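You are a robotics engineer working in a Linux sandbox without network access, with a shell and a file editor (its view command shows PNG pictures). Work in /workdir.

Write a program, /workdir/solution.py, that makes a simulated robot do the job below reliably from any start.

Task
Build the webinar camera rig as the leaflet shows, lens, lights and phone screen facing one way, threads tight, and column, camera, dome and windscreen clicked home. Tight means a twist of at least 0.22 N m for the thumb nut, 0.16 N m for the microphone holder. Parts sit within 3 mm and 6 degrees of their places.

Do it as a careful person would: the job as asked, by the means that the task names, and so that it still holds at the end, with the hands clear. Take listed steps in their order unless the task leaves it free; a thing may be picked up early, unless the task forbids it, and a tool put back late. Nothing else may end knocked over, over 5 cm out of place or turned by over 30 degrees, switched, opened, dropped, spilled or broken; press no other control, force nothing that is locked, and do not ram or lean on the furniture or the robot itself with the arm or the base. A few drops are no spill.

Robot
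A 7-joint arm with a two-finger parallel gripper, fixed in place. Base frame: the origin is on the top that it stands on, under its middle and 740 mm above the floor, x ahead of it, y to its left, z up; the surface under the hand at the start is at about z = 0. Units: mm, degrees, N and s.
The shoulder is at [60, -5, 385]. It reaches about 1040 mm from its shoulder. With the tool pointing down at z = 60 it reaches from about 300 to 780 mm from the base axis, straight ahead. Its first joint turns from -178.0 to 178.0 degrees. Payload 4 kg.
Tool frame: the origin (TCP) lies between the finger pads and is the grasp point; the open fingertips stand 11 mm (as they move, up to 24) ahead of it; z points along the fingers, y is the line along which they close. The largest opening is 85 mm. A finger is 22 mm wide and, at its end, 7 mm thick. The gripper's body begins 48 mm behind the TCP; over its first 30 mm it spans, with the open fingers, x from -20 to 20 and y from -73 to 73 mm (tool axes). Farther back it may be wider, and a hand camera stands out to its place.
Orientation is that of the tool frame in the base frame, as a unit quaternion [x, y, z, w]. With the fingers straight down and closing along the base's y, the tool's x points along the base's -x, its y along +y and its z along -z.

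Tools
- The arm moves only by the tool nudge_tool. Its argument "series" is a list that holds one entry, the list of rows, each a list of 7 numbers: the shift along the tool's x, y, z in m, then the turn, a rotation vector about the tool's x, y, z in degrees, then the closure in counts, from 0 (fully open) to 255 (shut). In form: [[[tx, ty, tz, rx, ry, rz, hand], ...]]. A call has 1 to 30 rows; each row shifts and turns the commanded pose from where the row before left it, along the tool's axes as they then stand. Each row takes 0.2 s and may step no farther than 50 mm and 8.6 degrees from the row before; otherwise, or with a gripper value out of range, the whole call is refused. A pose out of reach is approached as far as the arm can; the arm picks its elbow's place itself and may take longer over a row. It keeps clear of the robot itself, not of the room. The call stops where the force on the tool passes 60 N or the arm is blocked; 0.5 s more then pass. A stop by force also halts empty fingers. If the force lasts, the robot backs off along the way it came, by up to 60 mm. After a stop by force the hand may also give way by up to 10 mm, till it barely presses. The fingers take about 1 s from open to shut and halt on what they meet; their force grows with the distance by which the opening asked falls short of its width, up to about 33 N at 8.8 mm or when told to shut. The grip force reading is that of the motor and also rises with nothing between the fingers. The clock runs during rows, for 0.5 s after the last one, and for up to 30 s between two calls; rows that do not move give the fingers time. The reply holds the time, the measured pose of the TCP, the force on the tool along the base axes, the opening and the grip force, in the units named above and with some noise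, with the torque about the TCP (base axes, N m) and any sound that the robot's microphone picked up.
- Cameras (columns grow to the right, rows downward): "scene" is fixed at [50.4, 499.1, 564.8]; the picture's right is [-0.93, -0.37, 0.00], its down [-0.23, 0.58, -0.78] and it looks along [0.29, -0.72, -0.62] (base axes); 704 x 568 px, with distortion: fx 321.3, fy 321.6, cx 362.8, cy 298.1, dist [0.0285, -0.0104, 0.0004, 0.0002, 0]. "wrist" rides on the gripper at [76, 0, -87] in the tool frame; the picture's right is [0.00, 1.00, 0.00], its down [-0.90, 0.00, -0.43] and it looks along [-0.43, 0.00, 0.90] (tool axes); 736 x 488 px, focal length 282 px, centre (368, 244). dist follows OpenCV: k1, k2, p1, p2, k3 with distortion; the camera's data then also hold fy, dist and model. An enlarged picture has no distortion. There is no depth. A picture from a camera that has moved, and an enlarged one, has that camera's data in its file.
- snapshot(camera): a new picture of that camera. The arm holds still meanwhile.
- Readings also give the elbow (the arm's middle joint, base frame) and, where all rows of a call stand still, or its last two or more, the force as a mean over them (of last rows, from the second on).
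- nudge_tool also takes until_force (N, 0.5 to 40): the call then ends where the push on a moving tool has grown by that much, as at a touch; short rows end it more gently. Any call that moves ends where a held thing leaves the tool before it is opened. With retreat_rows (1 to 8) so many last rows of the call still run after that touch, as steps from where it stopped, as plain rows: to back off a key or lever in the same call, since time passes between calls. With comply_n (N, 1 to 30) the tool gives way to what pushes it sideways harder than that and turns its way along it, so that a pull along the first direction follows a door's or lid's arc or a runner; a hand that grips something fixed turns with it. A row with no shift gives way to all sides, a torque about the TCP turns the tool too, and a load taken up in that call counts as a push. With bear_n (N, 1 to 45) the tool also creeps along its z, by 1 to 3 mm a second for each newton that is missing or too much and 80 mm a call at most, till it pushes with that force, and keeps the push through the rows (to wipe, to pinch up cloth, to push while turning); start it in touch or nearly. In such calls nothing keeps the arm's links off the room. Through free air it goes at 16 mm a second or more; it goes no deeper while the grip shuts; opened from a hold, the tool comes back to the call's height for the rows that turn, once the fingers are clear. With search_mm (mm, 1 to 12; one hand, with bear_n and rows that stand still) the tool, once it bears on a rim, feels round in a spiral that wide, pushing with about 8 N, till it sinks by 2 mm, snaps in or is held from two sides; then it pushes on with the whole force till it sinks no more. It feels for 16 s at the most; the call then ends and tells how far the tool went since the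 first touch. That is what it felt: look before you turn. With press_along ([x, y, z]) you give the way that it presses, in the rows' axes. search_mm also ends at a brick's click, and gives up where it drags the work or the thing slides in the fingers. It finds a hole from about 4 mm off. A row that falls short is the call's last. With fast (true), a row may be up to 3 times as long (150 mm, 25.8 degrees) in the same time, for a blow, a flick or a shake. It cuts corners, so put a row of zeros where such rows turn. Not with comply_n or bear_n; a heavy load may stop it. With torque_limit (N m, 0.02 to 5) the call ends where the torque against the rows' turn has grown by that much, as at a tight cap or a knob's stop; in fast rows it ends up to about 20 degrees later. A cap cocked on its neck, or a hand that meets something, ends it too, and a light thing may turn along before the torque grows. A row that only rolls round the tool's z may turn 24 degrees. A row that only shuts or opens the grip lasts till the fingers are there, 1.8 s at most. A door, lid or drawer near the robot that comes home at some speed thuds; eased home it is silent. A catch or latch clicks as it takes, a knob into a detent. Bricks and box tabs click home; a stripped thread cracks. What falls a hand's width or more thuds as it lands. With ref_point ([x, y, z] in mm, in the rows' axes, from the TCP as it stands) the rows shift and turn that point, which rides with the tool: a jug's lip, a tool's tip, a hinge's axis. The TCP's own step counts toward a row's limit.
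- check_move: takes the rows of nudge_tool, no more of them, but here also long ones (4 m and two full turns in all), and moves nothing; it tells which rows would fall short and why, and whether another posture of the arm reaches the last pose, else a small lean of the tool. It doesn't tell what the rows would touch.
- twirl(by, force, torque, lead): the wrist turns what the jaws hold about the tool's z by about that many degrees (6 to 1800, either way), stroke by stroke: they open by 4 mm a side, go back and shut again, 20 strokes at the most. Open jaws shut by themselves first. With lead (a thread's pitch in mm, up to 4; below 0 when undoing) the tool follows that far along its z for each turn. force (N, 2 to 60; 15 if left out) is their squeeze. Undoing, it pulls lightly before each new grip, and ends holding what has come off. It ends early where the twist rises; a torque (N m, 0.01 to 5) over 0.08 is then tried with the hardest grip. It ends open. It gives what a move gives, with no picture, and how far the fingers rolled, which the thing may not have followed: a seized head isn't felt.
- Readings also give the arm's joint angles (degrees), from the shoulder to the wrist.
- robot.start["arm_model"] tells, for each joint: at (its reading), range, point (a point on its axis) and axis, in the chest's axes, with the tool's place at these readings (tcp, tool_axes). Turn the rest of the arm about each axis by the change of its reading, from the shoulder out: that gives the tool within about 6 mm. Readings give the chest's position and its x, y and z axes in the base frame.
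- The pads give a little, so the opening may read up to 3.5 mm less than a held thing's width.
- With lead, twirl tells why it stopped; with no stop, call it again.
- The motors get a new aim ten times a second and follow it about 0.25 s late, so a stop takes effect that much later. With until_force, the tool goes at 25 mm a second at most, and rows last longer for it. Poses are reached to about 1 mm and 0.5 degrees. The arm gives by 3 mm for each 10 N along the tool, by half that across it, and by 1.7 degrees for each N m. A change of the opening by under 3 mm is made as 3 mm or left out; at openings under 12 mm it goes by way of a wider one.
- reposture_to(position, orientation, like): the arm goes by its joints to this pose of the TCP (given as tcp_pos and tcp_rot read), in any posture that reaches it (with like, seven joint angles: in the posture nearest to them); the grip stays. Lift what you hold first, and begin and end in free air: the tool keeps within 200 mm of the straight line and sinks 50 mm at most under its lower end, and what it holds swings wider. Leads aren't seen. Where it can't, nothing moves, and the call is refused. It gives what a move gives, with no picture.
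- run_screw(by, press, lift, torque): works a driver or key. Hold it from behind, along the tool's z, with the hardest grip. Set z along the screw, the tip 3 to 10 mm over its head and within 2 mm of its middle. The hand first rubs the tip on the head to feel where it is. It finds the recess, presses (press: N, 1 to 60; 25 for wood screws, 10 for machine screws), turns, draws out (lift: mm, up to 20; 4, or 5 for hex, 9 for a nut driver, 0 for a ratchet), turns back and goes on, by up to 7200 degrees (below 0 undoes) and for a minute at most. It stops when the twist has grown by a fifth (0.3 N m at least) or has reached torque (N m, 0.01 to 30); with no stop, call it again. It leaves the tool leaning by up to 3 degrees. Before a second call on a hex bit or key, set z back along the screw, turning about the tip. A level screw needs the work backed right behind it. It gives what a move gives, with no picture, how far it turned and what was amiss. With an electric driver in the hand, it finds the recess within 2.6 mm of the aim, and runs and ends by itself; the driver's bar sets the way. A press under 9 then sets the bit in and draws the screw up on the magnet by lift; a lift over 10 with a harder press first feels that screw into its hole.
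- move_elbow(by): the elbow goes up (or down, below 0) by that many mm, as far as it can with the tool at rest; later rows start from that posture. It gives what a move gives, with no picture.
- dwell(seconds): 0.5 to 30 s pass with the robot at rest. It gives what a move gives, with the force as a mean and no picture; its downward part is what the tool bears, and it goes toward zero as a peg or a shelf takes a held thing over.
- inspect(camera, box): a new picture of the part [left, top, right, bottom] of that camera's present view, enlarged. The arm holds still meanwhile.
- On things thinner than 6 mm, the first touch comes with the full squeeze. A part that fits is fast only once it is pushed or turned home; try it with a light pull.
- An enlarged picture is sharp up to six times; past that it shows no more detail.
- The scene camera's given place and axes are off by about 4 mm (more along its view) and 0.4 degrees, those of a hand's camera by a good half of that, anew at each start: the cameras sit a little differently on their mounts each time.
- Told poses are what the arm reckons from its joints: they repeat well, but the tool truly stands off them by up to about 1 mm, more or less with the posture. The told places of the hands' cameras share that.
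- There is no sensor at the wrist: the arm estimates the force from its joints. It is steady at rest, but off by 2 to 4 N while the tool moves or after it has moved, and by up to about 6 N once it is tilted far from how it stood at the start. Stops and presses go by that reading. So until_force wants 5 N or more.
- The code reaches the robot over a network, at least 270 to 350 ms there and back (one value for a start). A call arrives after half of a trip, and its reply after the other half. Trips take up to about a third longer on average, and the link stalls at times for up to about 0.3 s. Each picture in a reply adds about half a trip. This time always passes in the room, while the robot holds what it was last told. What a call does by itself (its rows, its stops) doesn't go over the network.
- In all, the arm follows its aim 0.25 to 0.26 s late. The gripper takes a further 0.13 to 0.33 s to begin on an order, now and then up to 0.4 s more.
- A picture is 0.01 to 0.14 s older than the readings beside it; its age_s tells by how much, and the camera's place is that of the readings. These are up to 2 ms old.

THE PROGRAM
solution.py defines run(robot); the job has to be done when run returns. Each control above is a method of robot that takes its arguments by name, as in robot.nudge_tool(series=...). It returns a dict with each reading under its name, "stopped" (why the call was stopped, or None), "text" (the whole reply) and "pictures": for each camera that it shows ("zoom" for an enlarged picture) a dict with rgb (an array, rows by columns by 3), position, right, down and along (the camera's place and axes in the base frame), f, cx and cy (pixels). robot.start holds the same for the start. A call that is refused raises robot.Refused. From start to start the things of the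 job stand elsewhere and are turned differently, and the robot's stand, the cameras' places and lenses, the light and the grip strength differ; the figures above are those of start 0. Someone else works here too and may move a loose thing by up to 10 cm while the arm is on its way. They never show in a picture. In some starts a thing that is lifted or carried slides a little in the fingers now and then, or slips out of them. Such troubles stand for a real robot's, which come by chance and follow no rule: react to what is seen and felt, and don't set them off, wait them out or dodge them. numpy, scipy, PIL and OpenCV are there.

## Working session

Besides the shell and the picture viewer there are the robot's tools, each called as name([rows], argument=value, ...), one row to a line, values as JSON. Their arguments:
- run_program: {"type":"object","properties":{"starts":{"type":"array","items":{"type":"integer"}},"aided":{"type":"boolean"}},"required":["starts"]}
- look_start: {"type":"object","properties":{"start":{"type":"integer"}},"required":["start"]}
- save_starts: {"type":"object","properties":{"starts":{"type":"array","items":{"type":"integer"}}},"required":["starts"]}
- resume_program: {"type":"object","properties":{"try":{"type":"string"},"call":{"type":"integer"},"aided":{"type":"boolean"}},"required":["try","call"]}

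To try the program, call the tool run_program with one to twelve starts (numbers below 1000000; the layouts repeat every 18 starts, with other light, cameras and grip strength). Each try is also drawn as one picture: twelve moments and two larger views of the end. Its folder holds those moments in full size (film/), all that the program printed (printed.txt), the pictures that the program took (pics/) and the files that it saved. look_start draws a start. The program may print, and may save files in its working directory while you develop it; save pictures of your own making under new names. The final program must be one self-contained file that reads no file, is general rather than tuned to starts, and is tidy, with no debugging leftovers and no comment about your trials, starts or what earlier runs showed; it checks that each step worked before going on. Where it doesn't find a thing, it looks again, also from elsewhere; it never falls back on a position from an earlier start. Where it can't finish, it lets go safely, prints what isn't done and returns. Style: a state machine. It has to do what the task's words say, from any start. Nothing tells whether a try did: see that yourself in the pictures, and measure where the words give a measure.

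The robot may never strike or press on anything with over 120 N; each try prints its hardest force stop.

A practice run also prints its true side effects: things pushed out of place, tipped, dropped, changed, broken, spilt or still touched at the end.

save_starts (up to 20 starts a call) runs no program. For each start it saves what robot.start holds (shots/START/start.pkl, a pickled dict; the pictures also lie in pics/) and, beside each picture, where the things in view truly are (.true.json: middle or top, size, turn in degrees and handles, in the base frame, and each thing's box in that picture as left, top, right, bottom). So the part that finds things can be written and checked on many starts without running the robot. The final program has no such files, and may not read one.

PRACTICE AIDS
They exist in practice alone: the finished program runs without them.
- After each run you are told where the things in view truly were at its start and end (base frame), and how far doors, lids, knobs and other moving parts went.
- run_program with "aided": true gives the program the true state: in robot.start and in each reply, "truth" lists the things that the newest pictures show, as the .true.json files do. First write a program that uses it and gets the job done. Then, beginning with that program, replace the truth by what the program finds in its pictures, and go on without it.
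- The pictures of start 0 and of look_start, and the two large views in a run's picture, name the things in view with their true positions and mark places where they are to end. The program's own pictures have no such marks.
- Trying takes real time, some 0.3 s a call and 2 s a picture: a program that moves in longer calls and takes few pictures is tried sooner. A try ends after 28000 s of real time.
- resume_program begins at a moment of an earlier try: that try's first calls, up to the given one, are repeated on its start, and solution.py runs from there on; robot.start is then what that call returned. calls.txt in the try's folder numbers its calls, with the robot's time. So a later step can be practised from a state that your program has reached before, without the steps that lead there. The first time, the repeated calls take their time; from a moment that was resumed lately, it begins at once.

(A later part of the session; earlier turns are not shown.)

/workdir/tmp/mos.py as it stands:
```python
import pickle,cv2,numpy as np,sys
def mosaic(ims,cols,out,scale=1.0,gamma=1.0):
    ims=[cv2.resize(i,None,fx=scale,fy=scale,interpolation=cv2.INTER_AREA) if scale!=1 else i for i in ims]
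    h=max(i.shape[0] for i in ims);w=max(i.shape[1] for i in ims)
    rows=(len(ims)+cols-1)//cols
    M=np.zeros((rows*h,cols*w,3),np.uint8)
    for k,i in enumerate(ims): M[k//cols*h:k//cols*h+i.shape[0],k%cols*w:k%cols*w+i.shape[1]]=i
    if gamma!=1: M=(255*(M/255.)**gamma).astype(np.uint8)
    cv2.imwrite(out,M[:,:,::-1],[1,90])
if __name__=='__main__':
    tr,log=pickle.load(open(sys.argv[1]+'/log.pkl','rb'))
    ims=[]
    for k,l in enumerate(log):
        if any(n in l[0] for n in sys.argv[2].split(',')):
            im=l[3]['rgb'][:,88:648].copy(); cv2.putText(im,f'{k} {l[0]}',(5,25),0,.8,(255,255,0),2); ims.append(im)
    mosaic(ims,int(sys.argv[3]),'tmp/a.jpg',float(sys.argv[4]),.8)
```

```bash
cd /workdir; cat dev/log.sh; dev/log.sh 017_40 "== right light" | cut -c1-230 | head -230
```

```text
#!/bin/bash
# usage: log.sh RUN_START [from-regex] [to-regex]
sed -n "/${2:-^}/,/${3:-NEVERMATCH}/p" /workdir/runs/${1/_/_start}/o.txt | grep -v -E "held 0.[789][0-9] op [0-9.]*  [0-9]*$|^found" | sed -E 's/\[ +/[/g; s/ +/ /g; s/-0\. /0 /g; s/-0\.\]/0]/g; s/ \]/]/g; s/\. / /g; s/\.\]/]/g; s/ MB [0-9]+//; s/, / /g; s/nudge_//' | cut -c1-${W:-170}
== right light call 309 base [0.7 -1.1 -0.1][-0.1 0 -0.2] t 821.30 cpu 115 real 1749
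 examine light 0.76 [377 -79 21] tilt 89 [-0.3 -0.6 1.3][-0.9 0.1 -0.2] [64 65]
 plan final 7.25 tilt 29>61 w 74.0 slack 7.0 at [0 12.3 63.7] cpu 117
 confirm True 0.86 [-0.1 -0.2 -0.9][0.5 1.1 0.1] 66
 held 0.78 op 74.00 [2.7 -0.2 -2.3][-0.5 8.9 -0.2] 69
 aligned: seat moved [0.8 -0.2 0.1] off [-0.1 -0.2 20.1][-0.1 0.1 0]
 #340 [7] t=870 h=15.4 F=[-0.2 -0.2 1.1] row 5: TOUCH 
 #341 [9] t=873 h=15.2 F=[-2.0 -0.5 8.8] 
 #342 [9 3.5] t=890 h=15.1 F=[2.6 1.4 7.8] went: [-1.8 -1.2 -0.3]
 inserted [-3.3 -1.9 20.6][0.2 -0.1 -1] 
 aligned: seat moved [0.4 0.3 0.2] off [-0.1 1.2 19.8][0.2 0.4 0]
 #354 [7] t=902 h=15.6 F=[0.7 0.4 1.3] row 5: TOUCH 
 #355 [9] t=904 h=15.4 F=[-0.2 -0.2 8.8] 
 #356 [9 3.5] t=921 h=15.3 F=[1.7 0.5 6.2] went: [-0.9 -1.3 -0.1]
 inserted [-1.3 -1 20.3][0.2 0.1 -0.1] 
 aligned: seat moved [-0.3 -0.2 -0.6] off [0 0 19.6][0.3 0.2 0]
 #373 [7] t=938 h=16.4 F=[-0.7 0.3 2.2] row 4: TOUCH 
 #374 [9] t=941 h=16.1 F=[-0.9 -0.4 9.4] 
 #375 [9 3.5] t=958 h=15.9 F=[-0.3 2.4 5.7] went: [0.3 -1.4 0.1]
 inserted [-0.2 -2 21][0.1 0.4 -0.8] 
 aligned: seat moved [-0.1 0.3 0.2] off [-0.5 0.5 20.1][0 0.4 0]
 #387 [7] t=970 h=15.9 F=[-0.3 0.8 0.9] row 4: TOUCH 
 #388 [9] t=972 h=15.5 F=[-1.6 0.1 8.0] 
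 #389 [9 3.5] t=989 h=15.7 F=[-2.8 -0.4 8.1] went: [0.2 0.6 0.0]
!! right light: the part doesn't go in
 #399 [5] t=1009 h=5.0 F=[1.1 -0.9 1.2] row 6: TOUCH 
 examine light 0.84 [-138 -96 20] tilt 91 [1.1 -1.8 -5.5][0.4 0.6 -0.1] [80 81]
 plan final 3.32 tilt 46>45 w 74.0 slack 7.0 at [0 10.6 41.5] cpu 126
 confirm True 0.87 [-0.1 -0.1 0][-0.1 0 0] 82
 held 0.73 op 74.00 [2.7 0.1 0.1][-0.6 13.8 -0.8] 83
 held 0.75 op 74.00 [5 -0.2 3.4][-0.3 2.7 -0.1] 84
 aligned: seat moved [0.3 -0.4 0.2] off [-0.5 0.2 19.8][0.3 -0.2 -0.3]
 #427 [7] t=1055 h=8.6 F=[-0.2 -0.2 1.2] row 8: TOUCH 
 #428 [9] t=1057 h=8.2 F=[-1.0 -0.7 8.2] 
 #429 [9 3.5] t=1063 h=0.1 F=[-0.6 0.2 3.0] row 8: SANK went: [6.7 -0.7 -8.0]
 inserted [7.1 0.2 0.2][0.3 -0.9 0.7] 
 #430 [] t=1064 z=187.8 F=[-0.4 0.3 1.3] heard: thud
 seat False 0.28 [7.1 0.2 0.2][0.3 -0.9 0.7] [86 87 88]
!! right light: the part isn't on its seat
 examine light 0.43 LOST []
!! right light: the part isn't to be seen
 look_for light 0.76 [120 140 29] tilt 91
 examine light 0.78 [120 141 29] tilt 90 [-0.6 0.2 -0.8][0.9 -0.9 0.1] [89 90]
 plan rest 3.26 tilt 33>30 w 74.0 slack 7.0 at [0 13 37.5] [-200.5 -130.3 20.6] cpu 149
 confirm True 0.76 [0.3 -0.9 -1.7][0.6 -2.3 0.7] 91
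 held 0.80 op 74.00 [0.2 0.1 0][-1.5 -1.5 -0.9] 92
!! right light: no clear way with the part
 held 0.72 op 74.00 [0.4 0.6 0.9][-1.1 9.7 -0.3] 93
!! right light: no place to put the part down
 held 0.71 op 74.00 [0.5 -0.3 0.1][-1.8 -0.6 -1.1] 94
 held 0.81 op 74.00 [1 -0.2 -1.9][3.3 0 1.2] 95
 #481 [5] t=1208 h=9.0 F=[0.4 0.2 0.7] row 4: TOUCH 
 examine light 0.79 [-89 -121 22] tilt 90 [1.4 -1.1 -8.1][0 0.2 -0.1] [96 97]
 plan rest 1.44 tilt 0>0 w 74.0 slack 7.0 at [0 8.1 41] [-109.7 -72.4 20.6] cpu 249
 confirm True 0.87 [-0.4 -0.2 -0.3][0.1 0.3 0] 98
 held 0.73 op 74.00 [0 -0.2 0.1][1.7 0.1 -0.1] 99
 held 0.85 op 74.00 [0.1 0.1 0.4][-1.4 -1.5 0] 100
 #502 [5] t=1253 h=0.4 F=[-0.1 -0.8 1.1] row 8: TOUCH 
 examine light 0.78 [-129 -105 20] tilt 87 [1.8 -0.9 -2.2][-1.2 -2.4 -0.3] [101 102]
 plan final 3.12 tilt 42>45 w 74.0 slack 7.0 at [0 10.6 41.5] cpu 251
 confirm True 0.85 [-0.7 0.2 1.8][1.1 2.2 0.1] 103
 aligned: seat moved [-1.6 0.5 0] off [-0.7 -0.4 20.4][-0.1 -0.3 -0.1]
 #529 [7] t=1299 h=0.6 F=[0.0 -1.1 1.7] row 10: TOUCH 
 inserted [0.2 -0.2 0.6][-0.4 -0.2 0.1] 
 seat True 0.72 [-0.1 -0.2 -1.1][-0.3 1.1 0.2] [107 108]
== left diffuser call 536 base [0.5 -0.8 -0.1][0 0 0] t 1306.20 cpu 254 real 2802
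 plan final 2.75 tilt 0>0 w 4.2 slack 7.0 at [0 0 77.4] cpu 256
 confirm True 0.87 [0.1 2.3 0.9][1.9 0.3 -0.1] 109
 aligned: seat moved [0.1 -0.6 0.1] off [0.1 0.4 53][0.3 0 -0.1]
 #550 [7] t=1338 h=1.0 F=[-0.4 -0.2 2.1] row 23: TOUCH 
 inserted [0.2 1.1 1][0.5 0 0.3] 
 seat True 0.88 [-0.6 -0.1 -1][0.2 0.5 0.1] [112 113]
== right diffuser call 557 base [1.5 -1.6 0.2][0 -0.1 -0.3] t 1344.60 cpu 258 real 2870
 plan final 3.59 tilt 15>15 w 4.2 slack 7.0 at [8.1 0 82.6] cpu 259
 confirm True 0.89 [0 -1.8 0.7][-1.5 0.2 0.1] 114
 held 0.81 op 4.40 [0.5 -0.7 0.2][0.8 -0.5 0.3] 115
 held 0.84 op 4.40 [-1 -0.1 -0.7][0 -0.6 0.4] 116
 aligned: seat moved [-0.8 0.7 0.1] off [0 0 53][-0.1 0.2 0.1]
 #573 [7] t=1376 h=0.8 F=[0.9 -1.0 1.3] row 23: TOUCH 
 inserted [-0.4 -0.9 0.8][-0.1 0.2 0.1] 
 seat True 0.84 [-0.7 -1.5 0.2][-1 -0.6 0.7] [117 118]
== cradle call 580 base [2.4 -0.6 0.5][0 -0.4 0.1] t 1383.00 cpu 260 real 2938
 examine cradle 0.85 [218 43 25] tilt 0 [0.8 -0.1 0][-0.1 -0.2 0] [119 120]
 plan rest 2.80 tilt 45>45 w 24.0 slack 7.0 at [10.6 0 34.7] [-128 -136 8.6] cpu 263
 confirm True 0.79 [-0.2 -0.2 0.6][-0.3 -0.1 0] 121
 held 0.88 op 24.00 [-0.3 0 -0.2][0.1 -1.3 -0.1] 122
 held 0.85 op 24.00 [0.2 0 0.1][-0.1 1.6 0.1] 123
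 #601 [5] t=1432 h=-0.3 F=[-1.3 0.9 2.3] row 8: TOUCH 
 examine cradle 0.84 [-128 -136 25] tilt 0 [0 0.3 -0.1][0.3 0.6 -179.9] [124 125]
 plan final 3.36 tilt 30>30 w 78.0 slack 7.0 at [0 -1.1 35.1] cpu 267
 confirm True 0.89 [0 0.1 -0.3][-0.2 -0.1 0] 126
!! cradle: no clear way with the part
 #622 [5] t=1471 h=-0.0 F=[0.2 0.2 1.5] row 8: TOUCH 
 examine cradle 0.84 [-128 -137 24] tilt 0 [0.3 0.8 -1.5][0 -0.3 0.3] [130 131]
 plan final 3.35 tilt 30>30 w 78.0 slack 7.0 at [0 1.1 35.1] cpu 276
 confirm True 0.91 [0.1 -0.4 1.2][-0.2 0 0] 132
!! cradle: no clear way with the part
 #645 [5] t=1512 h=-0.1 F=[0.8 0.2 0.3] row 8: TOUCH 
 examine cradle 0.85 [-127 -136 24] tilt 0 [0.2 0.4 -1.4][-0.7 -0.4 179.9] [136 137]
 plan final 3.78 tilt 30>30 w 78.0 slack 7.0 at [0 -1.1 35.1] cpu 284
 confirm False 0.15 [0 0 0][0 0 0] 138
!! cradle: the part has moved
 examine cradle 0.89 [-153 -74 25] tilt 0 [-62.2 -25.7 1.1][-0.3 0.3 -0.4] [139 140 141]
 plan final 3.73 tilt 30>30 w 78.0 slack 7.0 at [0 -1.1 35.1] cpu 288
 confirm True 0.89 [0.3 0.3 0.6][-0.2 0.2 0] 142
!! cradle: no clear way with the part
 #678 [5] t=1577 h=-0.0 F=[0.4 -0.4 1.7] row 8: TOUCH 
 examine cradle 0.85 [-240 -72 25] tilt 0 [0 0.2 -0.1][-0.1 0.3 -179.9] [146 147]
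 plan final 3.46 tilt 30>30 w 78.0 slack 7.0 at [0 1.1 35.1] cpu 298
 confirm True 0.92 [-0.1 0 0][0.1 0 0] 148
!! cradle: no clear way with the part
 examine cradle 0.87 [-240 -73 26] tilt 0 [-0.4 0 0.7][-0.3 0.4 0.1] [152 153]
 plan final 4.39 tilt 15>15 w 78.0 slack 7.0 at [0 11.1 29.5] cpu 308
 confirm True 0.91 [-0.1 -0.1 0][0.1 0.1 0] 154
!! cradle: no clear way with the part
 #723 [5] t=1658 h=0.0 F=[-1.3 -0.4 0.8] row 8: TOUCH 
 examine cradle 0.84 [-240 -81 25] tilt 1 [0.2 -0.3 -0.2][-0.7 0.2 0.1] [158 159]
 plan final 4.40 tilt 15>15 w 78.0 slack 7.0 at [0 -11.1 29.5] cpu 315
 confirm True 0.92 [0 0.1 0.1][0.6 -0.2 -0.1] 160
!! cradle: no clear way with the part
 #746 [5] t=1696 h=-0.1 F=[0.2 -0.1 0.1] row 8: TOUCH 
 examine cradle 0.81 [-240 -81 26] tilt 0 [0.3 -0.3 0.3][0 -0.3 -180] [164 165]
 plan final 4.64 tilt 45>45 w 78.0 slack 7.0 at [0 0 34.7] cpu 321
 confirm True 0.91 [0 0.2 -0.7][0.3 -0.1 -0.1] 166
 held 0.86 op 78.00 [-0.1 -0.1 -0.7][0.2 3 0] 167
 held 0.88 op 78.00 [0.1 -0.1 -0.4][0 1.4 0.1] 169
 aligned: seat moved [-0.1 0.7 -0.4] off [0.5 -0.3 11.3][0.2 0 0.1]
 #778 [7] t=1741 h=0.2 F=[0.6 0.1 1.3] row 6: TOUCH 
 inserted [0.3 0.6 0.2][0.2 -0.1 0.1] 
 seat True 0.87 [-1.3 0.2 -0.7][0 1.7 0.3] [171 172]
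== microphone call 785 base [1.9 0.4 -0.3][0 -0.9 -0.2] t 1747.80 cpu 323 real 3528
 examine microphone 0.83 [-396 -101 53] tilt 0 [-0.1 -0.2 0.4][-0.2 -0.1 20.9] [173 174]
 plan final 2.08 tilt 30>29 w 22.0 slack 7.0 at [-5.3 0 56.5] cpu 328
 confirm True 0.79 [0 0.1 0.8][0 0.1 1.2] 175
 aligned: seat moved [-0.8 -1.2 0] off [-0.1 0.3 26.9][0.1 0 -0.2]
 #808 [7] t=1788 h=1.8 F=[0.2 -1.5 1.2] row 12: TOUCH 
 inserted [0.6 0.6 1.8][0.1 -0.2 -0.3] 
 seat True 0.80 [0.2 -0.1 -0.3][-0.1 1 -0.4] [179 180]
== phone call 815 base [1.2 -0.6 0][0.1 -0.6 -0.4] t 1795.30 cpu 329 real 3599
 plan final 7.21 tilt 15>15 w 9.0 slack 7.0 at [-15.2 0 129.3] cpu 331
 confirm True 0.74 [-3 -0.7 -0.4][-0.4 1.4 -0.1] 181
 held 0.78 op 8.80 [-37.3 2.1 -26.1][-2.7 -58.5 0.8] 182
!! phone: no clear way with the part
!! phone: the arm fell short on its way (None)
 held 0.80 op 8.80 [1.4 0.7 1.7][0 2.8 -0.4] 184
 #830 [] t=1826 h=33.5 F=[0.6 -1.8 0.4] row 2: the force on the tool passed its limit at 60 N (the readings are from after the stop) stops so far: 1 the hardest at 60 N
!! phone: the arm fell short on its way (stopped in row 2: the force on the tool passed its limit at 60 N (the readings are from after the stop); the commanded pose is no
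 #831 [] t=1828 h=35.4 F=[1.2 -0.7 -1.8] stops so far: 1 the hardest at 60 N
 #833 [] t=1831 h=32.8 F=[3.1 1.9 23.7] stops so far: 1 the hardest at 60 N
!! phone: the arm fell short on its way (None)
 #834 [] t=1832 h=30.3 F=[2.9 1.7 23.8] stops so far: 1 the hardest at 60 N
 held 0.78 op 8.80 [-1.7 -0.4 -1.8][-0.1 -2.2 0.4] 186
 #836 [] t=1835 h=22.4 F=[-3.5 -3.3 40.9] stops so far: 1 the hardest at 60 N
!! phone: the arm fell short on its way (None)
 #837 [] t=1836 h=26.0 F=[-5.4 -6.5 42.0] stops so far: 1 the hardest at 60 N
 held 0.78 op 8.80 [8.3 -2.5 -25.3][2.6 -26.5 1.1] 187
 #839 [] t=1839 h=60.6 F=[-1.5 0.3 0.4] row 2: the force on the tool passed its limit at 60 N (the readings are from after the stop) stops so far: 2 the hardest at 60 N
!! phone: the arm fell short on its way (stopped in row 2: the force on the tool passed its limit at 60 N (the readings are from after the stop); the commanded pose is no
 #840 [] t=1841 h=60.7 F=[-1.2 0.7 0.1] stops so far: 2 the hardest at 60 N
 held 0.81 op 8.80 [0.2 -0.4 -5.7][0 0.3 0.3] 188
 #842 [] t=1843 h=63.1 F=[-1.8 -1.0 1.1] row 3: the force on the tool passed its limit at 60 N (the readings are from after the stop) stops so far: 3 the hardest at 60 N
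!! phone: the arm fell short on its way (stopped in row 3: the force on the tool passed its limit at 60 N (the readings are from after the stop); the commanded pose is no
 #843 [] t=1845 h=62.0 F=[-1.8 -1.0 0.5] stops so far: 3 the hardest at 60 N
 held 0.82 op 8.80 [-0.8 0.2 -1.2][0.2 -0.4 -0.2] 189
 #845 [] t=1848 h=52.6 F=[0.5 0.7 -1.8] row 4: the force on the tool passed its limit at 66 N (the readings are from after the stop) stops so far: 4 the hardest at 66 N
!! phone: the arm fell short on its way (stopped in row 4: the force on the tool passed its limit at 66 N (the readings are from after the stop); the commanded pose is no
 #846 [] t=1849 h=50.8 F=[-0.1 0.4 -1.8] stops so far: 4 the hardest at 66 N
 held 0.64 op 8.80 [-1.3 0.5 2.3][1.3 5.2 -0.8] 190
 #848 [] t=1852 h=51.6 F=[-2.5 -0.5 -0.2] row 4: the force on the tool passed its limit at 60 N (the readings are from after the stop) stops so far: 5 the hardest at 66 N
!! phone: the arm fell short on its way (stopped in row 4: the force on the tool passed its limit at 60 N (the readings are from after the stop); the commanded pose is no
 #849 [] t=1854 h=54.4 F=[-1.9 -0.5 1.3] stops so far: 5 the hardest at 66 N
 held 0.60 op 9.60 [9 3.2 12.4][-2.5 53.2 -2] 191
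 #851 [] t=1857 h=18.7 F=[-0.5 -0.5 0.0] stops so far: 5 the hardest at 66 N
 held 0.60 op 9.20 [0.6 -0.6 -8.2][-0.5 1.7 0.7] 192
 #853 [] t=1859 h=11.1 F=[-0.6 0.0 2.5] stops so far: 5 the hardest at 66 N
 #854 [] t=1860 h=13.1 F=[-0.3 0.7 5.0] stops so far: 5 the hardest at 66 N
 #855 [] t=1861 h=13.4 F=[-0.1 0.1 7.9] stops so far: 5 the hardest at 66 N
 #856 [5] t=1863 h=13.5 F=[-0.5 0.7 0.3] row 3: TOUCH stops so far: 5 the hardest at 66 N
 #857 [] t=1864 z=105.5 F=[-0.4 0.6 -0.6] stops so far: 5 the hardest at 66 N
 #858 [] t=1866 z=160.5 F=[-0.9 -0.2 -2.5] stops so far: 5 the hardest at 66 N
 #859 [] t=1868 z=261.4 F=[-0.2 1.5 -1.3] stops so far: 5 the hardest at 66 N
 #861 [] t=1871 z=249.6 F=[-0.6 0.6 -2.0] stops so far: 5 the hardest at 66 N
 #863 [] t=1875 z=263.0 F=[-0.6 0.1 -0.8] stops so far: 5 the hardest at 66 N
 examine phone 0.57 [-239 -102 75] tilt 0 [17.4 26.8 -35.9][31.2 -25.6 -1.1] [193 194 195]
 plan final 5.62 tilt 45>46 w 66.0 slack 7.0 at [0 -3.5 62.3] cpu 342
 #866 [] t=1880 z=263.1 F=[-0.6 0.1 -0.7] stops so far: 5 the hardest at 66 N
 #867 [] t=1883 z=108.1 F=[0.2 -0.3 -1.3] stops so far: 5 the hardest at 66 N
 confirm True 0.63 [0.7 0.2 -0.3][-0.1 0 -0.2] 196
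 #869 [] t=1885 z=84.9 F=[-0.2 -0.8 0.0] stops so far: 5 the hardest at 66 N
 #870 [9] t=1887 z=68.4 F=[1.4 -0.8 -0.4] stops so far: 5 the hardest at 66 N
 #871 [] t=1889 z=68.9 F=[1.1 -0.6 -1.7] stops so far: 5 the hardest at 66 N
 #872 [14] t=1891 h=15.9 F=[0.9 0.2 -3.3] stops so far: 5 the hardest at 66 N
 held 0.61 op 66.00 [0.9 -0.3 -0.2][-0.8 -4.4 -0.4] 197
 #874 [] t=1898 h=40.2 F=[-0.1 -0.2 -2.4] stops so far: 5 the hardest at 66 N
 held 0.62 op 66.00 198
 #877 [] t=1900 h=31.5 F=[-0.2 -0.8 -3.2] stops so far: 5 the hardest at 66 N
 #878 [] t=1901 h=30.5 F=[-0.4 0.5 -2.4] stops so far: 5 the hardest at 66 N
 #879 [] t=1902 h=31.3 F=[-1.0 -0.3 -2.2] stops so far: 5 the hardest at 66 N
 held 0.60 op 66.00 [1.6 0.4 2.9][0.5 1.9 0.2] 199
 #882 [] t=1905 h=31.7 F=[-0.6 -1.1 -3.9] stops so far: 5 the hardest at 66 N
 #883 [] t=1906 h=29.9 F=[-1.0 -0.4 -2.3] stops so far: 5 the hardest at 66 N
 #884 [] t=1907 h=31.0 F=[-1.0 -1.3 -2.5] stops so far: 5 the hardest at 66 N
 held 0.60 op 66.00 [-0.5 0 -0.6][-0.1 -1.6 -0.6] 200
 #887 [] t=1909 h=32.2 F=[-1.9 0.0 -2.8] stops so far: 5 the hardest at 66 N
 #888 [] t=1910 h=30.5 F=[-0.7 -0.2 -2.8] stops so far: 5 the hardest at 66 N
 #889 [] t=1911 h=31.5 F=[-0.6 0.1 -3.0] stops so far: 5 the hardest at 66 N
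 aligned: seat moved [0.9 1.2 -0.4] off [0.7 -0.4 31.5][0 -0.3 -0.4]
 #890 [7] t=1913 h=24.2 F=[-0.5 -1.4 1.4] row 5: TOUCH stops so far: 5 the hardest at 66 N
 #891 [9] t=1916 h=23.7 F=[-0.7 -1.5 7.7] stops so far: 5 the hardest at 66 N
 #892 [9 3.5] t=1924 h=0.9 F=[-2.1 -0.3 2.1] row 8: SANK went: [-3.8 0.9 -22.8] | stops so far: 5 the hardest at 66 N
 inserted [-4.2 -2.6 1.2][-3.2 1.2 0.6] 
 #893 [] t=1926 z=87.0 F=[-1.8 -0.7 0.5] stops so far: 5 the hardest at 66 N
 #894 [] t=1928 z=127.6 F=[-1.6 0.2 -1.1] stops so far: 5 the hardest at 66 N
 #897 [] t=1931 z=246.3 F=[-1.2 0.7 -0.7] stops so far: 5 the hardest at 66 N
 seat True 0.58 [0.6 0.3 24.6][0.6 -0.5 0.3] [201 202]
!! phone: the part sits 0.4 mm aside 24.6 mm high and 0.9 degrees askew
 plan final 7.15 tilt 30>30 w 9.0 slack 7.0 at [-7 0 134.1] cpu 345
 #901 [] t=1936 z=246.3 F=[-1.2 0.6 -0.9] stops so far: 5 the hardest at 66 N
 #902 [] t=1939 z=226.9 F=[0.4 0.5 -2.2] stops so far: 5 the hardest at 66 N
 confirm False 0.29 [0 0 0][0 0 0] 203
!! phone: the part has moved
 #904 [] t=1942 z=287.2 F=[0.1 -1.0 -0.8] stops so far: 5 the hardest at 66 N
 #906 [] t=1945 z=238.0 F=[-0.3 0.3 -0.1] stops so far: 5 the hardest at 66 N
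 #908 [] t=1950 z=245.5 F=[0.3 0.5 -0.9] stops so far: 5 the hardest at 66 N
 examine phone 0.38 LOST []
!! phone: the part isn't to be seen
 #911 [] t=1954 z=308.2 F=[0.6 -0.6 -0.7] stops so far: 5 the hardest at 66 N
 #914 [] t=1958 z=245.2 F=[-1.5 0.3 0.3] stops so far: 5 the hardest at 66 N
 #917 [] t=1963 z=269.3 F=[-1.1 0.1 -2.4] stops so far: 5 the hardest at 66 N
 look_for phone 0.39 [74 4 110] tilt 6
```

View /workdir/runs/017_start40/film.png

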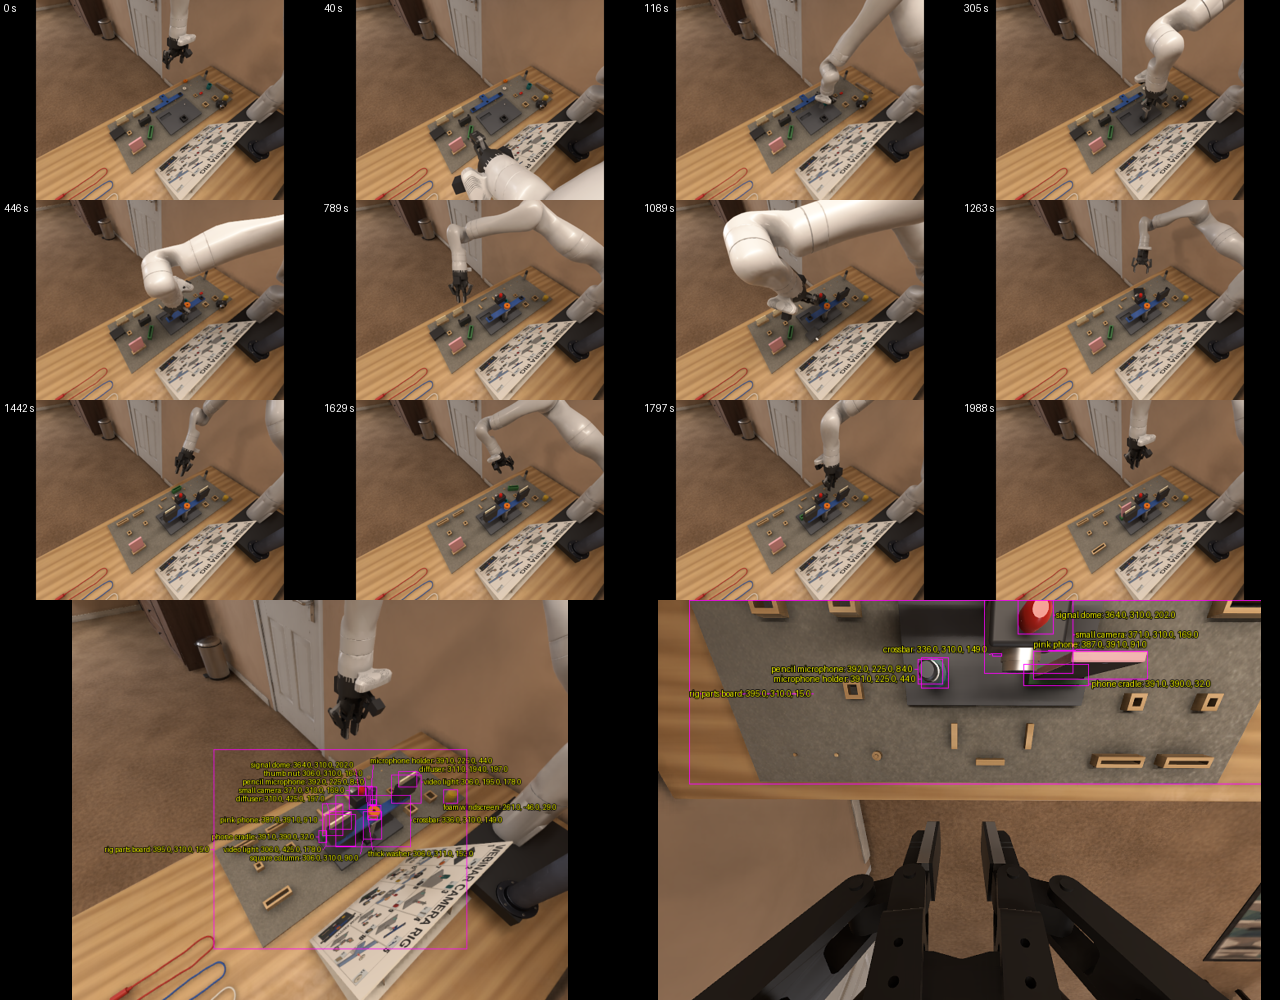

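```bash
cd /workdir && sed -i 's/| cut -c1/| sed -E "s#\\|? ?stops so far.*##" | grep -v -E "^ #[0-9]+ \\[[0-9]*\\] t=[0-9]+ [hz]=[-0-9.]+ F=\\[[^]]*\\] *$" | cut -c1/' dev/log.sh && W=150 dev/log.sh 017_39 "== left diff" | head -90
```

```text
== left diffuser call 373 base [0.1 0 -0.7][-0.1 0 0.1] t 1120.40 cpu 291 real 2350
 plan final 2.50 tilt 0>0 w 4.2 slack 7.0 at [0 0 77.4] cpu 292
 confirm True 0.89 [2.8 -0.4 0.3][-0.3 -1.6 0.1] 78
 held 0.85 op 4.40 [0.6 0.4 -0.2][-0.5 0.4 -0.3] 79
 held 0.86 op 4.40 [-1 0.1 -4.2][0.3 -2.5 -0.5] 80
 aligned: seat moved [-0.7 0.9 0] off [0.8 -0.3 53][0 -0.3 0.1]
 #399 [7] t=1178 h=5.7 F=[0.2 -0.3 2.2] row 22: TOUCH 
 #401 [9 3.5] t=1197 h=5.1 F=[2.0 -0.1 5.8] went: [-0.5 -1.4 -0.2]
 inserted [-0.9 -1.9 53.3][0.2 -0.2 0.1] 
 held 0.86 op 4.40 [-0.6 0 -0.4][0 -1 0.1] 85
 aligned: seat moved [-3.7 0.5 0.3] off [0 0.1 53][-0.2 -0.2 -0.3]
 #418 [7] t=1219 h=6.3 F=[2.6 -0.3 1.2] row 22: TOUCH 
 #420 [9 3.5] t=1238 h=5.6 F=[-2.9 0.3 6.9] went: [3.9 -1.1 -0.4]
 inserted [6.9 -3.2 54.5][0.2 -0.1 1.3] 
 aligned: seat moved [0 -0.5 0] off [0.3 0.2 53.5][0.2 -0.5 0]
 #432 [7] t=1256 h=6.7 F=[2.6 -0.2 0.6] row 22: TOUCH 
 #434 [9 3.5] t=1275 h=5.9 F=[-0.8 -0.3 9.5] went: [2.2 -0.8 -0.5]
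 inserted [3 -1.3 52.7][0.1 0.5 1.6] 
 held 0.84 op 4.40 [-1 -0.1 -0.5][0 -1.6 0] 89
 aligned: seat moved [-2.2 -0.1 0.3] off [0.1 0.3 52.8][-0.1 0.1 0]
 #451 [7] t=1297 h=7.2 F=[0.5 -0.8 1.6] row 22: TOUCH 
 #453 [9 3.5] t=1316 h=6.5 F=[1.2 2.7 6.2] went: [0.4 -2.7 -0.1]
!! left diffuser: the part doesn't go in
 held 0.84 op 4.40 [0.6 0.2 -0.1][0.8 0.8 -1] 91
 #462 [5] t=1332 h=5.9 F=[0.5 0.4 0.8] row 5: TOUCH 
 examine diffuser 0.85 [92 -137 40] tilt 1 [-1.9 1.2 -8.8][7.6 -1.1 178.1] [93 94]
 plan final 2.50 tilt 1>1 w 4.2 slack 7.0 at [0 0 77.4] cpu 298
 confirm True 0.90 [0 -0.4 -0.1][-0.4 -0.1 0.2] 95
 held 0.85 op 4.40 [1.9 0.2 -0.1][0.4 2.3 -1] 97
 aligned: seat moved [0.9 0.2 0.2] off [-0.1 0.1 52.1][-0.2 0.3 0]
 #495 [7] t=1381 h=0.2 F=[3.1 0.6 1.5] row 23: TOUCH 
 inserted [1.2 -0.2 0.2][0 -0.5 0.1] 
 seat True 0.75 [5.7 -1.5 -2.4][-0.8 -3.1 -0.1] [100 101]
!! left diffuser: the part sits 5.9 mm aside -2.3 mm high and 3.2 degrees askew
 plan final 3.65 tilt 3>0 w 4.2 slack 7.0 at [0 0 82.3] cpu 300
 confirm True 0.72 [-1.9 -2.5 0.4][-2.2 1.1 -0.3] 102
 held 0.65 op 4.40 [0.7 1.3 -0.1][-2 1.2 0] 103
 held 0.71 op 4.40 [-1.7 0.2 -0.2][1 -2.3 0] 104
 aligned: seat moved [-0.3 -0.8 -0.1] off [-0.5 -0.3 53.5][-0.1 0.2 -0.2]
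 #523 [7] t=1416 h=46.1 F=[-1.2 1.6 1.5] row 6: TOUCH 
 #525 [9 3.5] t=1435 h=42.3 F=[3.0 1.2 7.4] went: [-0.5 -0.8 -2.3]
!! left diffuser: the part doesn't go in
 held 0.83 op 4.40 [1.8 -0.4 -0.2][0.2 2.1 0] 106
 held 0.80 op 4.40 [1.4 0.5 -3.5][1.9 1.8 -3.5] 107
 #534 [5] t=1449 h=4.2 F=[0.3 -0.2 0.0] row 7: TOUCH 
 examine diffuser 0.91 [-62 -99 22] tilt 89 [-50.2 -43.2 9.6][-62.1 64.8 -2.2] [108 109]
!! left diffuser: there is no way to take the part
 examine diffuser 0.90 [-62 -100 22] tilt 90 [49.2 43.9 -0.1][118.9 -134.2 -0.7] [110 111]
!! left diffuser: there is no way to take the part
 examine diffuser 0.90 [-62 -100 22] tilt 89 [0.1 0.1 -0.2][-0.6 0.4 0] [112 113]
!! left diffuser: there is no way to take the part
 examine diffuser 0.92 [-62 -99 22] tilt 90 [0 -0.3 0.5][0.7 -0.4 0.1] [114 115]
!! left diffuser: there is no way to take the part
 examine diffuser 0.91 [-62 -100 22] tilt 90 [0.2 0.1 -0.4][-0.7 0.3 0] [116 117]
!! left diffuser: there is no way to take the part
 examine diffuser 0.91 [-62 -100 22] tilt 90 [-0.1 0.1 1][0.8 -0.6 0.1] [118 119]
!! left diffuser: there is no way to take the part
 examine diffuser 0.92 [-62 -100 22] tilt 90 [0.1 0 -1.1][-0.8 0.5 0] [120 121]
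!! left diffuser: there is no way to take the part
 examine diffuser 0.92 [-62 -100 22] tilt 90 [-0.3 -0.1 0.3][0.7 -0.2 0] [122 123]
!! left diffuser: there is no way to take the part
 examine diffuser 0.92 [-62 -99 22] tilt 90 [0.2 -0.1 -0.3][-0.7 0.3 0] [124 125]
!! left diffuser: there is no way to take the part
 examine diffuser 0.92 [-62 -100 22] tilt 90 [-49.5 -43.7 -0.2][-118.8 134.2 0.5] [126 127]
!! Not done: left diffuser right diffuser cradle microphone phone windscreen
```

```bash
cd /workdir && W=150 dev/log.sh 017_37 "== right light" | head -120
```

```text
== right light call 399 base [2.1 1 -0.7][-0.2 -0.2 0.5] t 1119.50 cpu 260 real 2442
 examine light 0.80 [262 -185 15] tilt 101 [-0.2 3 0][-1.2 -1.1 0.7] [78 79]
 LEAFLET moved [-94.2 26.8 1.1][-0.1 0.1 0]
 plan rest 2.01 tilt 12>0 w 74.0 slack 7.0 at [0 12.1 41] [-287.9 -60.5 20.4] cpu 267
 confirm True 0.88 [0.2 -0.9 0.7][0.3 0.6 0] 80
 examine light 0.79 [-288 -24 20] tilt 89 [0 0.3 -1.1][-0.6 0.6 -0.1] [83 84]
 LEAFLET moved [95.6 -21.5 -2.1][-0.1 0.1 -2.3]
 plan rest 4.78 tilt 45>45 w 56.0 slack 7.0 at [-24.8 14 45] [13.7 -64.4 45.2] cpu 275
 confirm True 0.82 [-0.2 -0.3 0.3][1.1 0.2 0.2] 85
 held 0.84 op 56.10 [-0.1 -0.1 -0.2][-1.5 0.3 -0.4] 86
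 held 0.78 op 56.10 [2.8 0.2 3.2][1 -0.2 0.2] 87
 #441 [5] t=1236 h=1.3 F=[-1.6 1.0 -1.0] row 8: TOUCH 
 examine light 0.73 [31 -97 45] tilt 90 [1.4 0.4 -1.2][89.2 -156.1 0.3] [88 89]
 plan final 5.99 tilt 30>60 w 14.0 slack 7.0 at [4.8 5 80.7] cpu 281
 confirm True 0.45 [-0.1 0.2 -0.4][0.1 0.2 0.1] 90
 #454 [9] t=1263 z=64.9 F=[-0.2 -0.5 -1.2] row 1: TOUCH 
!! right light: the hand met something on its way in
 examine light 0.80 [26 -91 45] tilt 90 [6.8 -4.8 0.2][-93.7 153.7 -0.2] [91 92]
 plan final 5.65 tilt 30>60 w 14.0 slack 7.0 at [-4.8 5 80.7] cpu 283
 confirm True 0.87 [-0.2 -0.2 0.1][0.1 0 -0.1] 93
 held 0.77 op 13.90 [-0.5 0.8 -1.2][-0.2 -1.7 -0.8] 94
 held 0.59 op 13.90 [7 0 6][-1.3 12.4 -0.5] 96
 aligned: seat moved [0 0 0] off [-16.3 0.8 24.5][1.1 12.5 -1]
 held 0.56 op 13.90 [1 0 1.3][-0.4 1.6 -0.1] 97
 held 0.56 op 13.90 [-2.6 0.1 2.4][-0.1 -0.8 0.2] 98
 aligned: seat moved [0 0 0] off [-0.4 0.4 20.7][-0.1 -0.1 0.3]
 #491 [7] t=1325 h=7.8 F=[2.0 -0.5 2.7] row 8: TOUCH 
 #493 [9 3.5] t=1345 h=6.1 F=[0.9 1.1 5.7] went: [1.8 -1.4 -1.4]
 inserted [3.2 -2.3 22][0.2 -0.1 -0.7] 
 held 0.55 op 13.90 [-1.4 0.2 1.5][0 -0.4 -0.2] 99
 held 0.55 op 13.90 [0.6 -0.2 0.6][-0.3 0.3 0.2] 100
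 held 0.57 op 13.90 [-0.7 -0.2 -0.6][-0.1 -0.9 0.3] 101
 aligned: seat moved [0 0 0] off [0.5 1.6 20.3][0.3 -0.3 0.2]
 #510 [7] t=1363 h=4.4 F=[1.7 -1.0 2.4] row 9: TOUCH 
 #512 [9 3.5] t=1382 h=3.3 F=[2.9 1.4 6.8] went: [0.9 -1.3 -1.1]
 inserted [1.1 -0.7 3.3][0.5 0 0.1] 
 seat False 0.43 [1.1 -0.7 3.3][0.5 0 0.1] [102 103 104]
!! right light: the part isn't on its seat
 examine light 0.75 [103 90 183] tilt 14 [18 -2.5 3.5][-0.8 -13.7 0.9] [105 106]
 plan final 1.65 tilt 20>15 w 74.0 slack 7.0 at [0 -1.2 49.5] cpu 293
 confirm True 0.49 [2.2 -1.7 1.9][-1.7 -1.7 0.2] 107
 held 0.68 op 74.80 [-0.8 0.2 -2.7][-1.7 0.9 0.5] 108
 held 0.67 op 74.80 109
 aligned: seat moved [-0.7 -0.9 0] off [0.5 0.7 20.1][0.2 0.1 0.3]
 #548 [7] t=1435 h=1.7 F=[0.2 -0.4 0.3] row 10: TOUCH 
 inserted [0.2 0 1.7][0.1 0.1 -0.1] 
 seat True 0.76 [0.1 0.6 0.2][-0.3 -0.1 0.1] [111 112]
== left diffuser call 555 base [1.5 -0.9 -0.9][-0.3 -0.1 0.1] t 1441.00 cpu 309 real 3016
 plan final 2.50 tilt 0>1 w 4.2 slack 7.0 at [0 0 77.4] cpu 311
 confirm True 0.85 [2.8 0.5 0.4][-0.1 -1.7 0.2] 113
 held 0.84 op 4.40 [0.5 -0.6 -0.2][0.5 0.5 0.7] 114
 held 0.86 op 4.40 [-0.6 -0.2 -6][-0.2 -1.5 0.5] 115
 held 0.84 op 4.40 [-0.1 -0.4 -0.4][-0.7 0.1 1.3] 116
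 aligned: seat moved [0.3 1.1 0] off [-5.5 -1.8 48.8][-0.6 1 0.6]
 #581 [7] t=1494 h=49.2 F=[2.1 0.4 1.8] row 4: TOUCH 
 #583 [9 3.5] t=1513 h=47.9 F=[0.2 3.9 6.7] went: [1.0 -1.1 -0.3]
 inserted [-7.8 -3.8 52][-0.5 1.1 1.8] 
 held 0.72 op 4.40 [2.3 0.1 -0.6][0.5 5.4 -1.1] 118
 held 0.72 op 4.40 [-6.2 0.6 -0.8][0.7 -13.8 -1.3] 119
 aligned: seat moved [-1.1 0.1 0.2] off [-12.9 -1.3 55.2][0.1 13.8 1.7]
!! left diffuser: no clear way with the part
 held 0.72 op 4.40 [0.8 0 0.1][0 1.2 0.1] 120
 held 0.71 op 4.40 [-0.6 -0.2 -0.1][-0.3 -1.8 0.6] 121
 #599 [5] t=1533 h=8.2 F=[0.2 1.1 1.1] row 5: TOUCH 
 examine diffuser 0.79 [112 -105 40] tilt 0 [-4 -4.2 -13.5][5.7 -6.3 1.2] [122 123]
 plan final 2.50 tilt 0>1 w 4.2 slack 7.0 at [0 0 77.4] cpu 314
 confirm True 0.89 [1.3 -0.6 0.5][-0.3 -0.8 -0.3] 124
 held 0.85 op 4.40 [-0.2 -0.3 -0.9][0.4 0.6 0.2] 126
 held 0.85 op 4.40 [0.7 -0.4 -0.2][0.1 0.5 0.7] 128
 aligned: seat moved [1 0.2 0] off [-0.5 0.1 52.9][0.1 0.3 -0.2]
 #631 [7] t=1583 h=2.1 F=[-0.7 0.0 -0.5] row 23: TOUCH 
 inserted [0 0.7 2.1][0.2 -0.1 0.2] 
 seat True 0.87 [3.4 0.8 0.9][-0.4 -2.2 1.7] [129 130]
!! left diffuser: the part sits 3.4 mm aside 0.9 mm high and 2.8 degrees askew
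 plan final 3.08 tilt 2>0 w 4.2 slack 7.0 at [0 0 82.3] cpu 317
 confirm True 0.88 [-5 0 0][-0.1 3.8 -0.5] 131
 held 0.77 op 4.40 [1 -0.5 -0.3][0.5 1.9 0.5] 132
 held 0.84 op 4.40 [-0.8 -0.2 -0.3][0 -1 0.3] 133
 held 0.76 op 4.40 [0.7 -0.1 -0.1][0 0.8 0.1] 134
 held 0.81 op 4.40 [1.1 0.1 -0.1][0 1.4 -0.2] 135
 aligned: seat moved [0.3 0.7 0] off [0 0.2 53.6][0.1 0 0.2]
 #663 [7] t=1622 h=47.3 F=[0.3 0.7 0.9] row 6: TOUCH 
 #665 [9 3.5] t=1641 h=43.1 F=[-1.5 0.8 7.1] went: [-1.4 -0.4 -2.5]
 inserted [0.6 0 53.2][0 -0.1 0.2] 
 held 0.81 op 4.40 [1.4 0 -0.1][0.5 1.5 -0.9] 136
 held 0.80 op 4.40 [-0.9 0.1 0.2][-0.1 -1.8 0.1] 137
 held 0.81 op 4.40 [-0.2 0.1 0.3][0.2 -1.2 -0.4] 138
 aligned: seat moved [-0.1 -0.4 0] off [0.6 0.1 52.6][-0.1 -0.3 0.4]
 #682 [7] t=1659 h=45.6 F=[0.6 1.2 0.4] row 6: TOUCH 
 #684 [9 3.5] t=1678 h=41.6 F=[-2.5 -0.2 7.6] went: [-0.1 0.8 -2.4]
 inserted [2.1 -0.1 53.4][-0.3 0 -1.7] 
 held 0.80 op 4.40 [1.8 -0.1 -0.1][0.1 1.8 -0.2] 139
 held 0.78 op 4.40 [1.2 0 -0.1][-0.1 1.2 0.2] 140
 held 0.87 op 4.40 [-9 -0.1 -5.5][-0.8 -13 1.4] 141
 aligned: seat moved [0.7 -0.1 0.1] off [16.3 0.7 60.8][0.6 -13.2 -0.4]
 aligned: seat moved [-0.4 -0.3 0] off [0.4 0.5 53.5][0.3 -0.3 -0.2]
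 #704 [7] t=1702 h=5.7 F=[-0.3 0.0 1.5] row 22: TOUCH 
 #706 [9 3.5] t=1721 h=5.2 F=[3.4 0.8 6.2] went: [-0.1 -1.7 -0.3]
!! left diffuser: the part doesn't go in
 held 0.86 op 4.40 [0.6 0.4 -0.2][0 1 -0.5] 143
 #710 [] t=1729 h=199.4 F=[0.9 -7.0 2.6] row 4: the force on the tool passed its limit at 76 N (the readings are from after the stop)
!! left diffuser: the arm fell short on its way (stopped in row 4: the force on the tool passed its limit at 76 N (the readings are from after the sto
 held 0.58 op 6.50 [-1.4 1.4 10][1.1 -0.9 -2.8] 144
 #713 [] t=1734 h=194.9 F=[0.0 -6.9 7.3] row 4: the force on the tool passed its limit at 81 N (the readings are from after the stop)
!! left diffuser: the arm fell short on its way (stopped in row 4: the force on the tool passed its limit at 81 N (the readings are from after the sto
 held 0.66 op 6.50 [-13.2 1.3 -26.6][-2.1 -87.8 -2.5] 145
 #716 [] t=1739 h=217.8 F=[-0.5 -7.6 9.0] row 4: the force on the tool passed its limit at 60 N (the readings are from after the stop)
!! left diffuser: the arm fell short on its way (stopped in row 4: the force on the tool passed its limit at 60 N (the readings are from after the sto
 held 0.61 op 6.10 [-0.8 1.1 -0.8][0.1 -3.5 -1.1] 146
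 #719 [] t=1742 h=193.1 F=[-0.4 0.7 0.3] row 1: the held thing left the tool heard: thud thud 
!! left diffuser: the part has left the fingers
!! left diffuser: the part has slipped out
 look_for diffuser 0.77 [-12 102 116] tilt 90
 examine diffuser 0.50 [-17 105 175] tilt 173 [2.4 -32.4 91.9][83.4 -6.2 0.6] [147 148 149]
 plan haul 9.76 tilt 8>8 w 60.8 slack 7.0 at [-0.9 3.2 5.7] [108.1 -112.4 75.4] cpu 337
 confirm True 0.47 [-0.2 -1.1 0.3][2.2 -0.4 0.7] 150
!! left diffuser: the fingers closed to 0.0 mm
 examine diffuser 0.54 [0 125 67] tilt 7 [-22.4 -22.9 -174.6][2.5 -174.8 6.6] [151 152 153]
 plan final 12.01 tilt 16>15 w 61.8 slack 7.0 at [0 -6.3 71.7] cpu 342
 confirm True 0.42 [0.5 0.2 -3.2][0 -0.9 -0.5] 154
```

```bash
cd /workdir && cat dev/show.py; python3 dev/show.py 017_39 78 79 80 81 84 85 100 101 -c3 -w520
```

```text
import sys,glob,cv2;sys.path.insert(0,'/workdir/tmp')
from mos import mosaic
# usage: show.py RUN n n n ... [-wWIDTH] [-cCOLS]
W=480;C=4;ims=[];run=None
for a in sys.argv[1:]:
    if a[:2]=='-w':W=int(a[2:]);continue
    if a[:2]=='-c':C=int(a[2:]);continue
    if '_' in a: run=glob.glob(f'/workdir/runs/{a.replace("_","_start")}')[0];continue
    for f in glob.glob(f'{run}/v{int(a):03d}_*.jpg'):
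        im=cv2.imread(f)[:,:,::-1];s=min(W/im.shape[1],W*.75/im.shape[0]);im=cv2.resize(im,None,fx=s,fy=s,interpolation=cv2.INTER_AREA).copy();cv2.putText(im,f.split('/')[-1][1:-4],(3,14),0,.5,(255,255,0));ims.append(im)
mosaic(ims,min(C,len(ims)),'/workdir/tmp/a.jpg')
```

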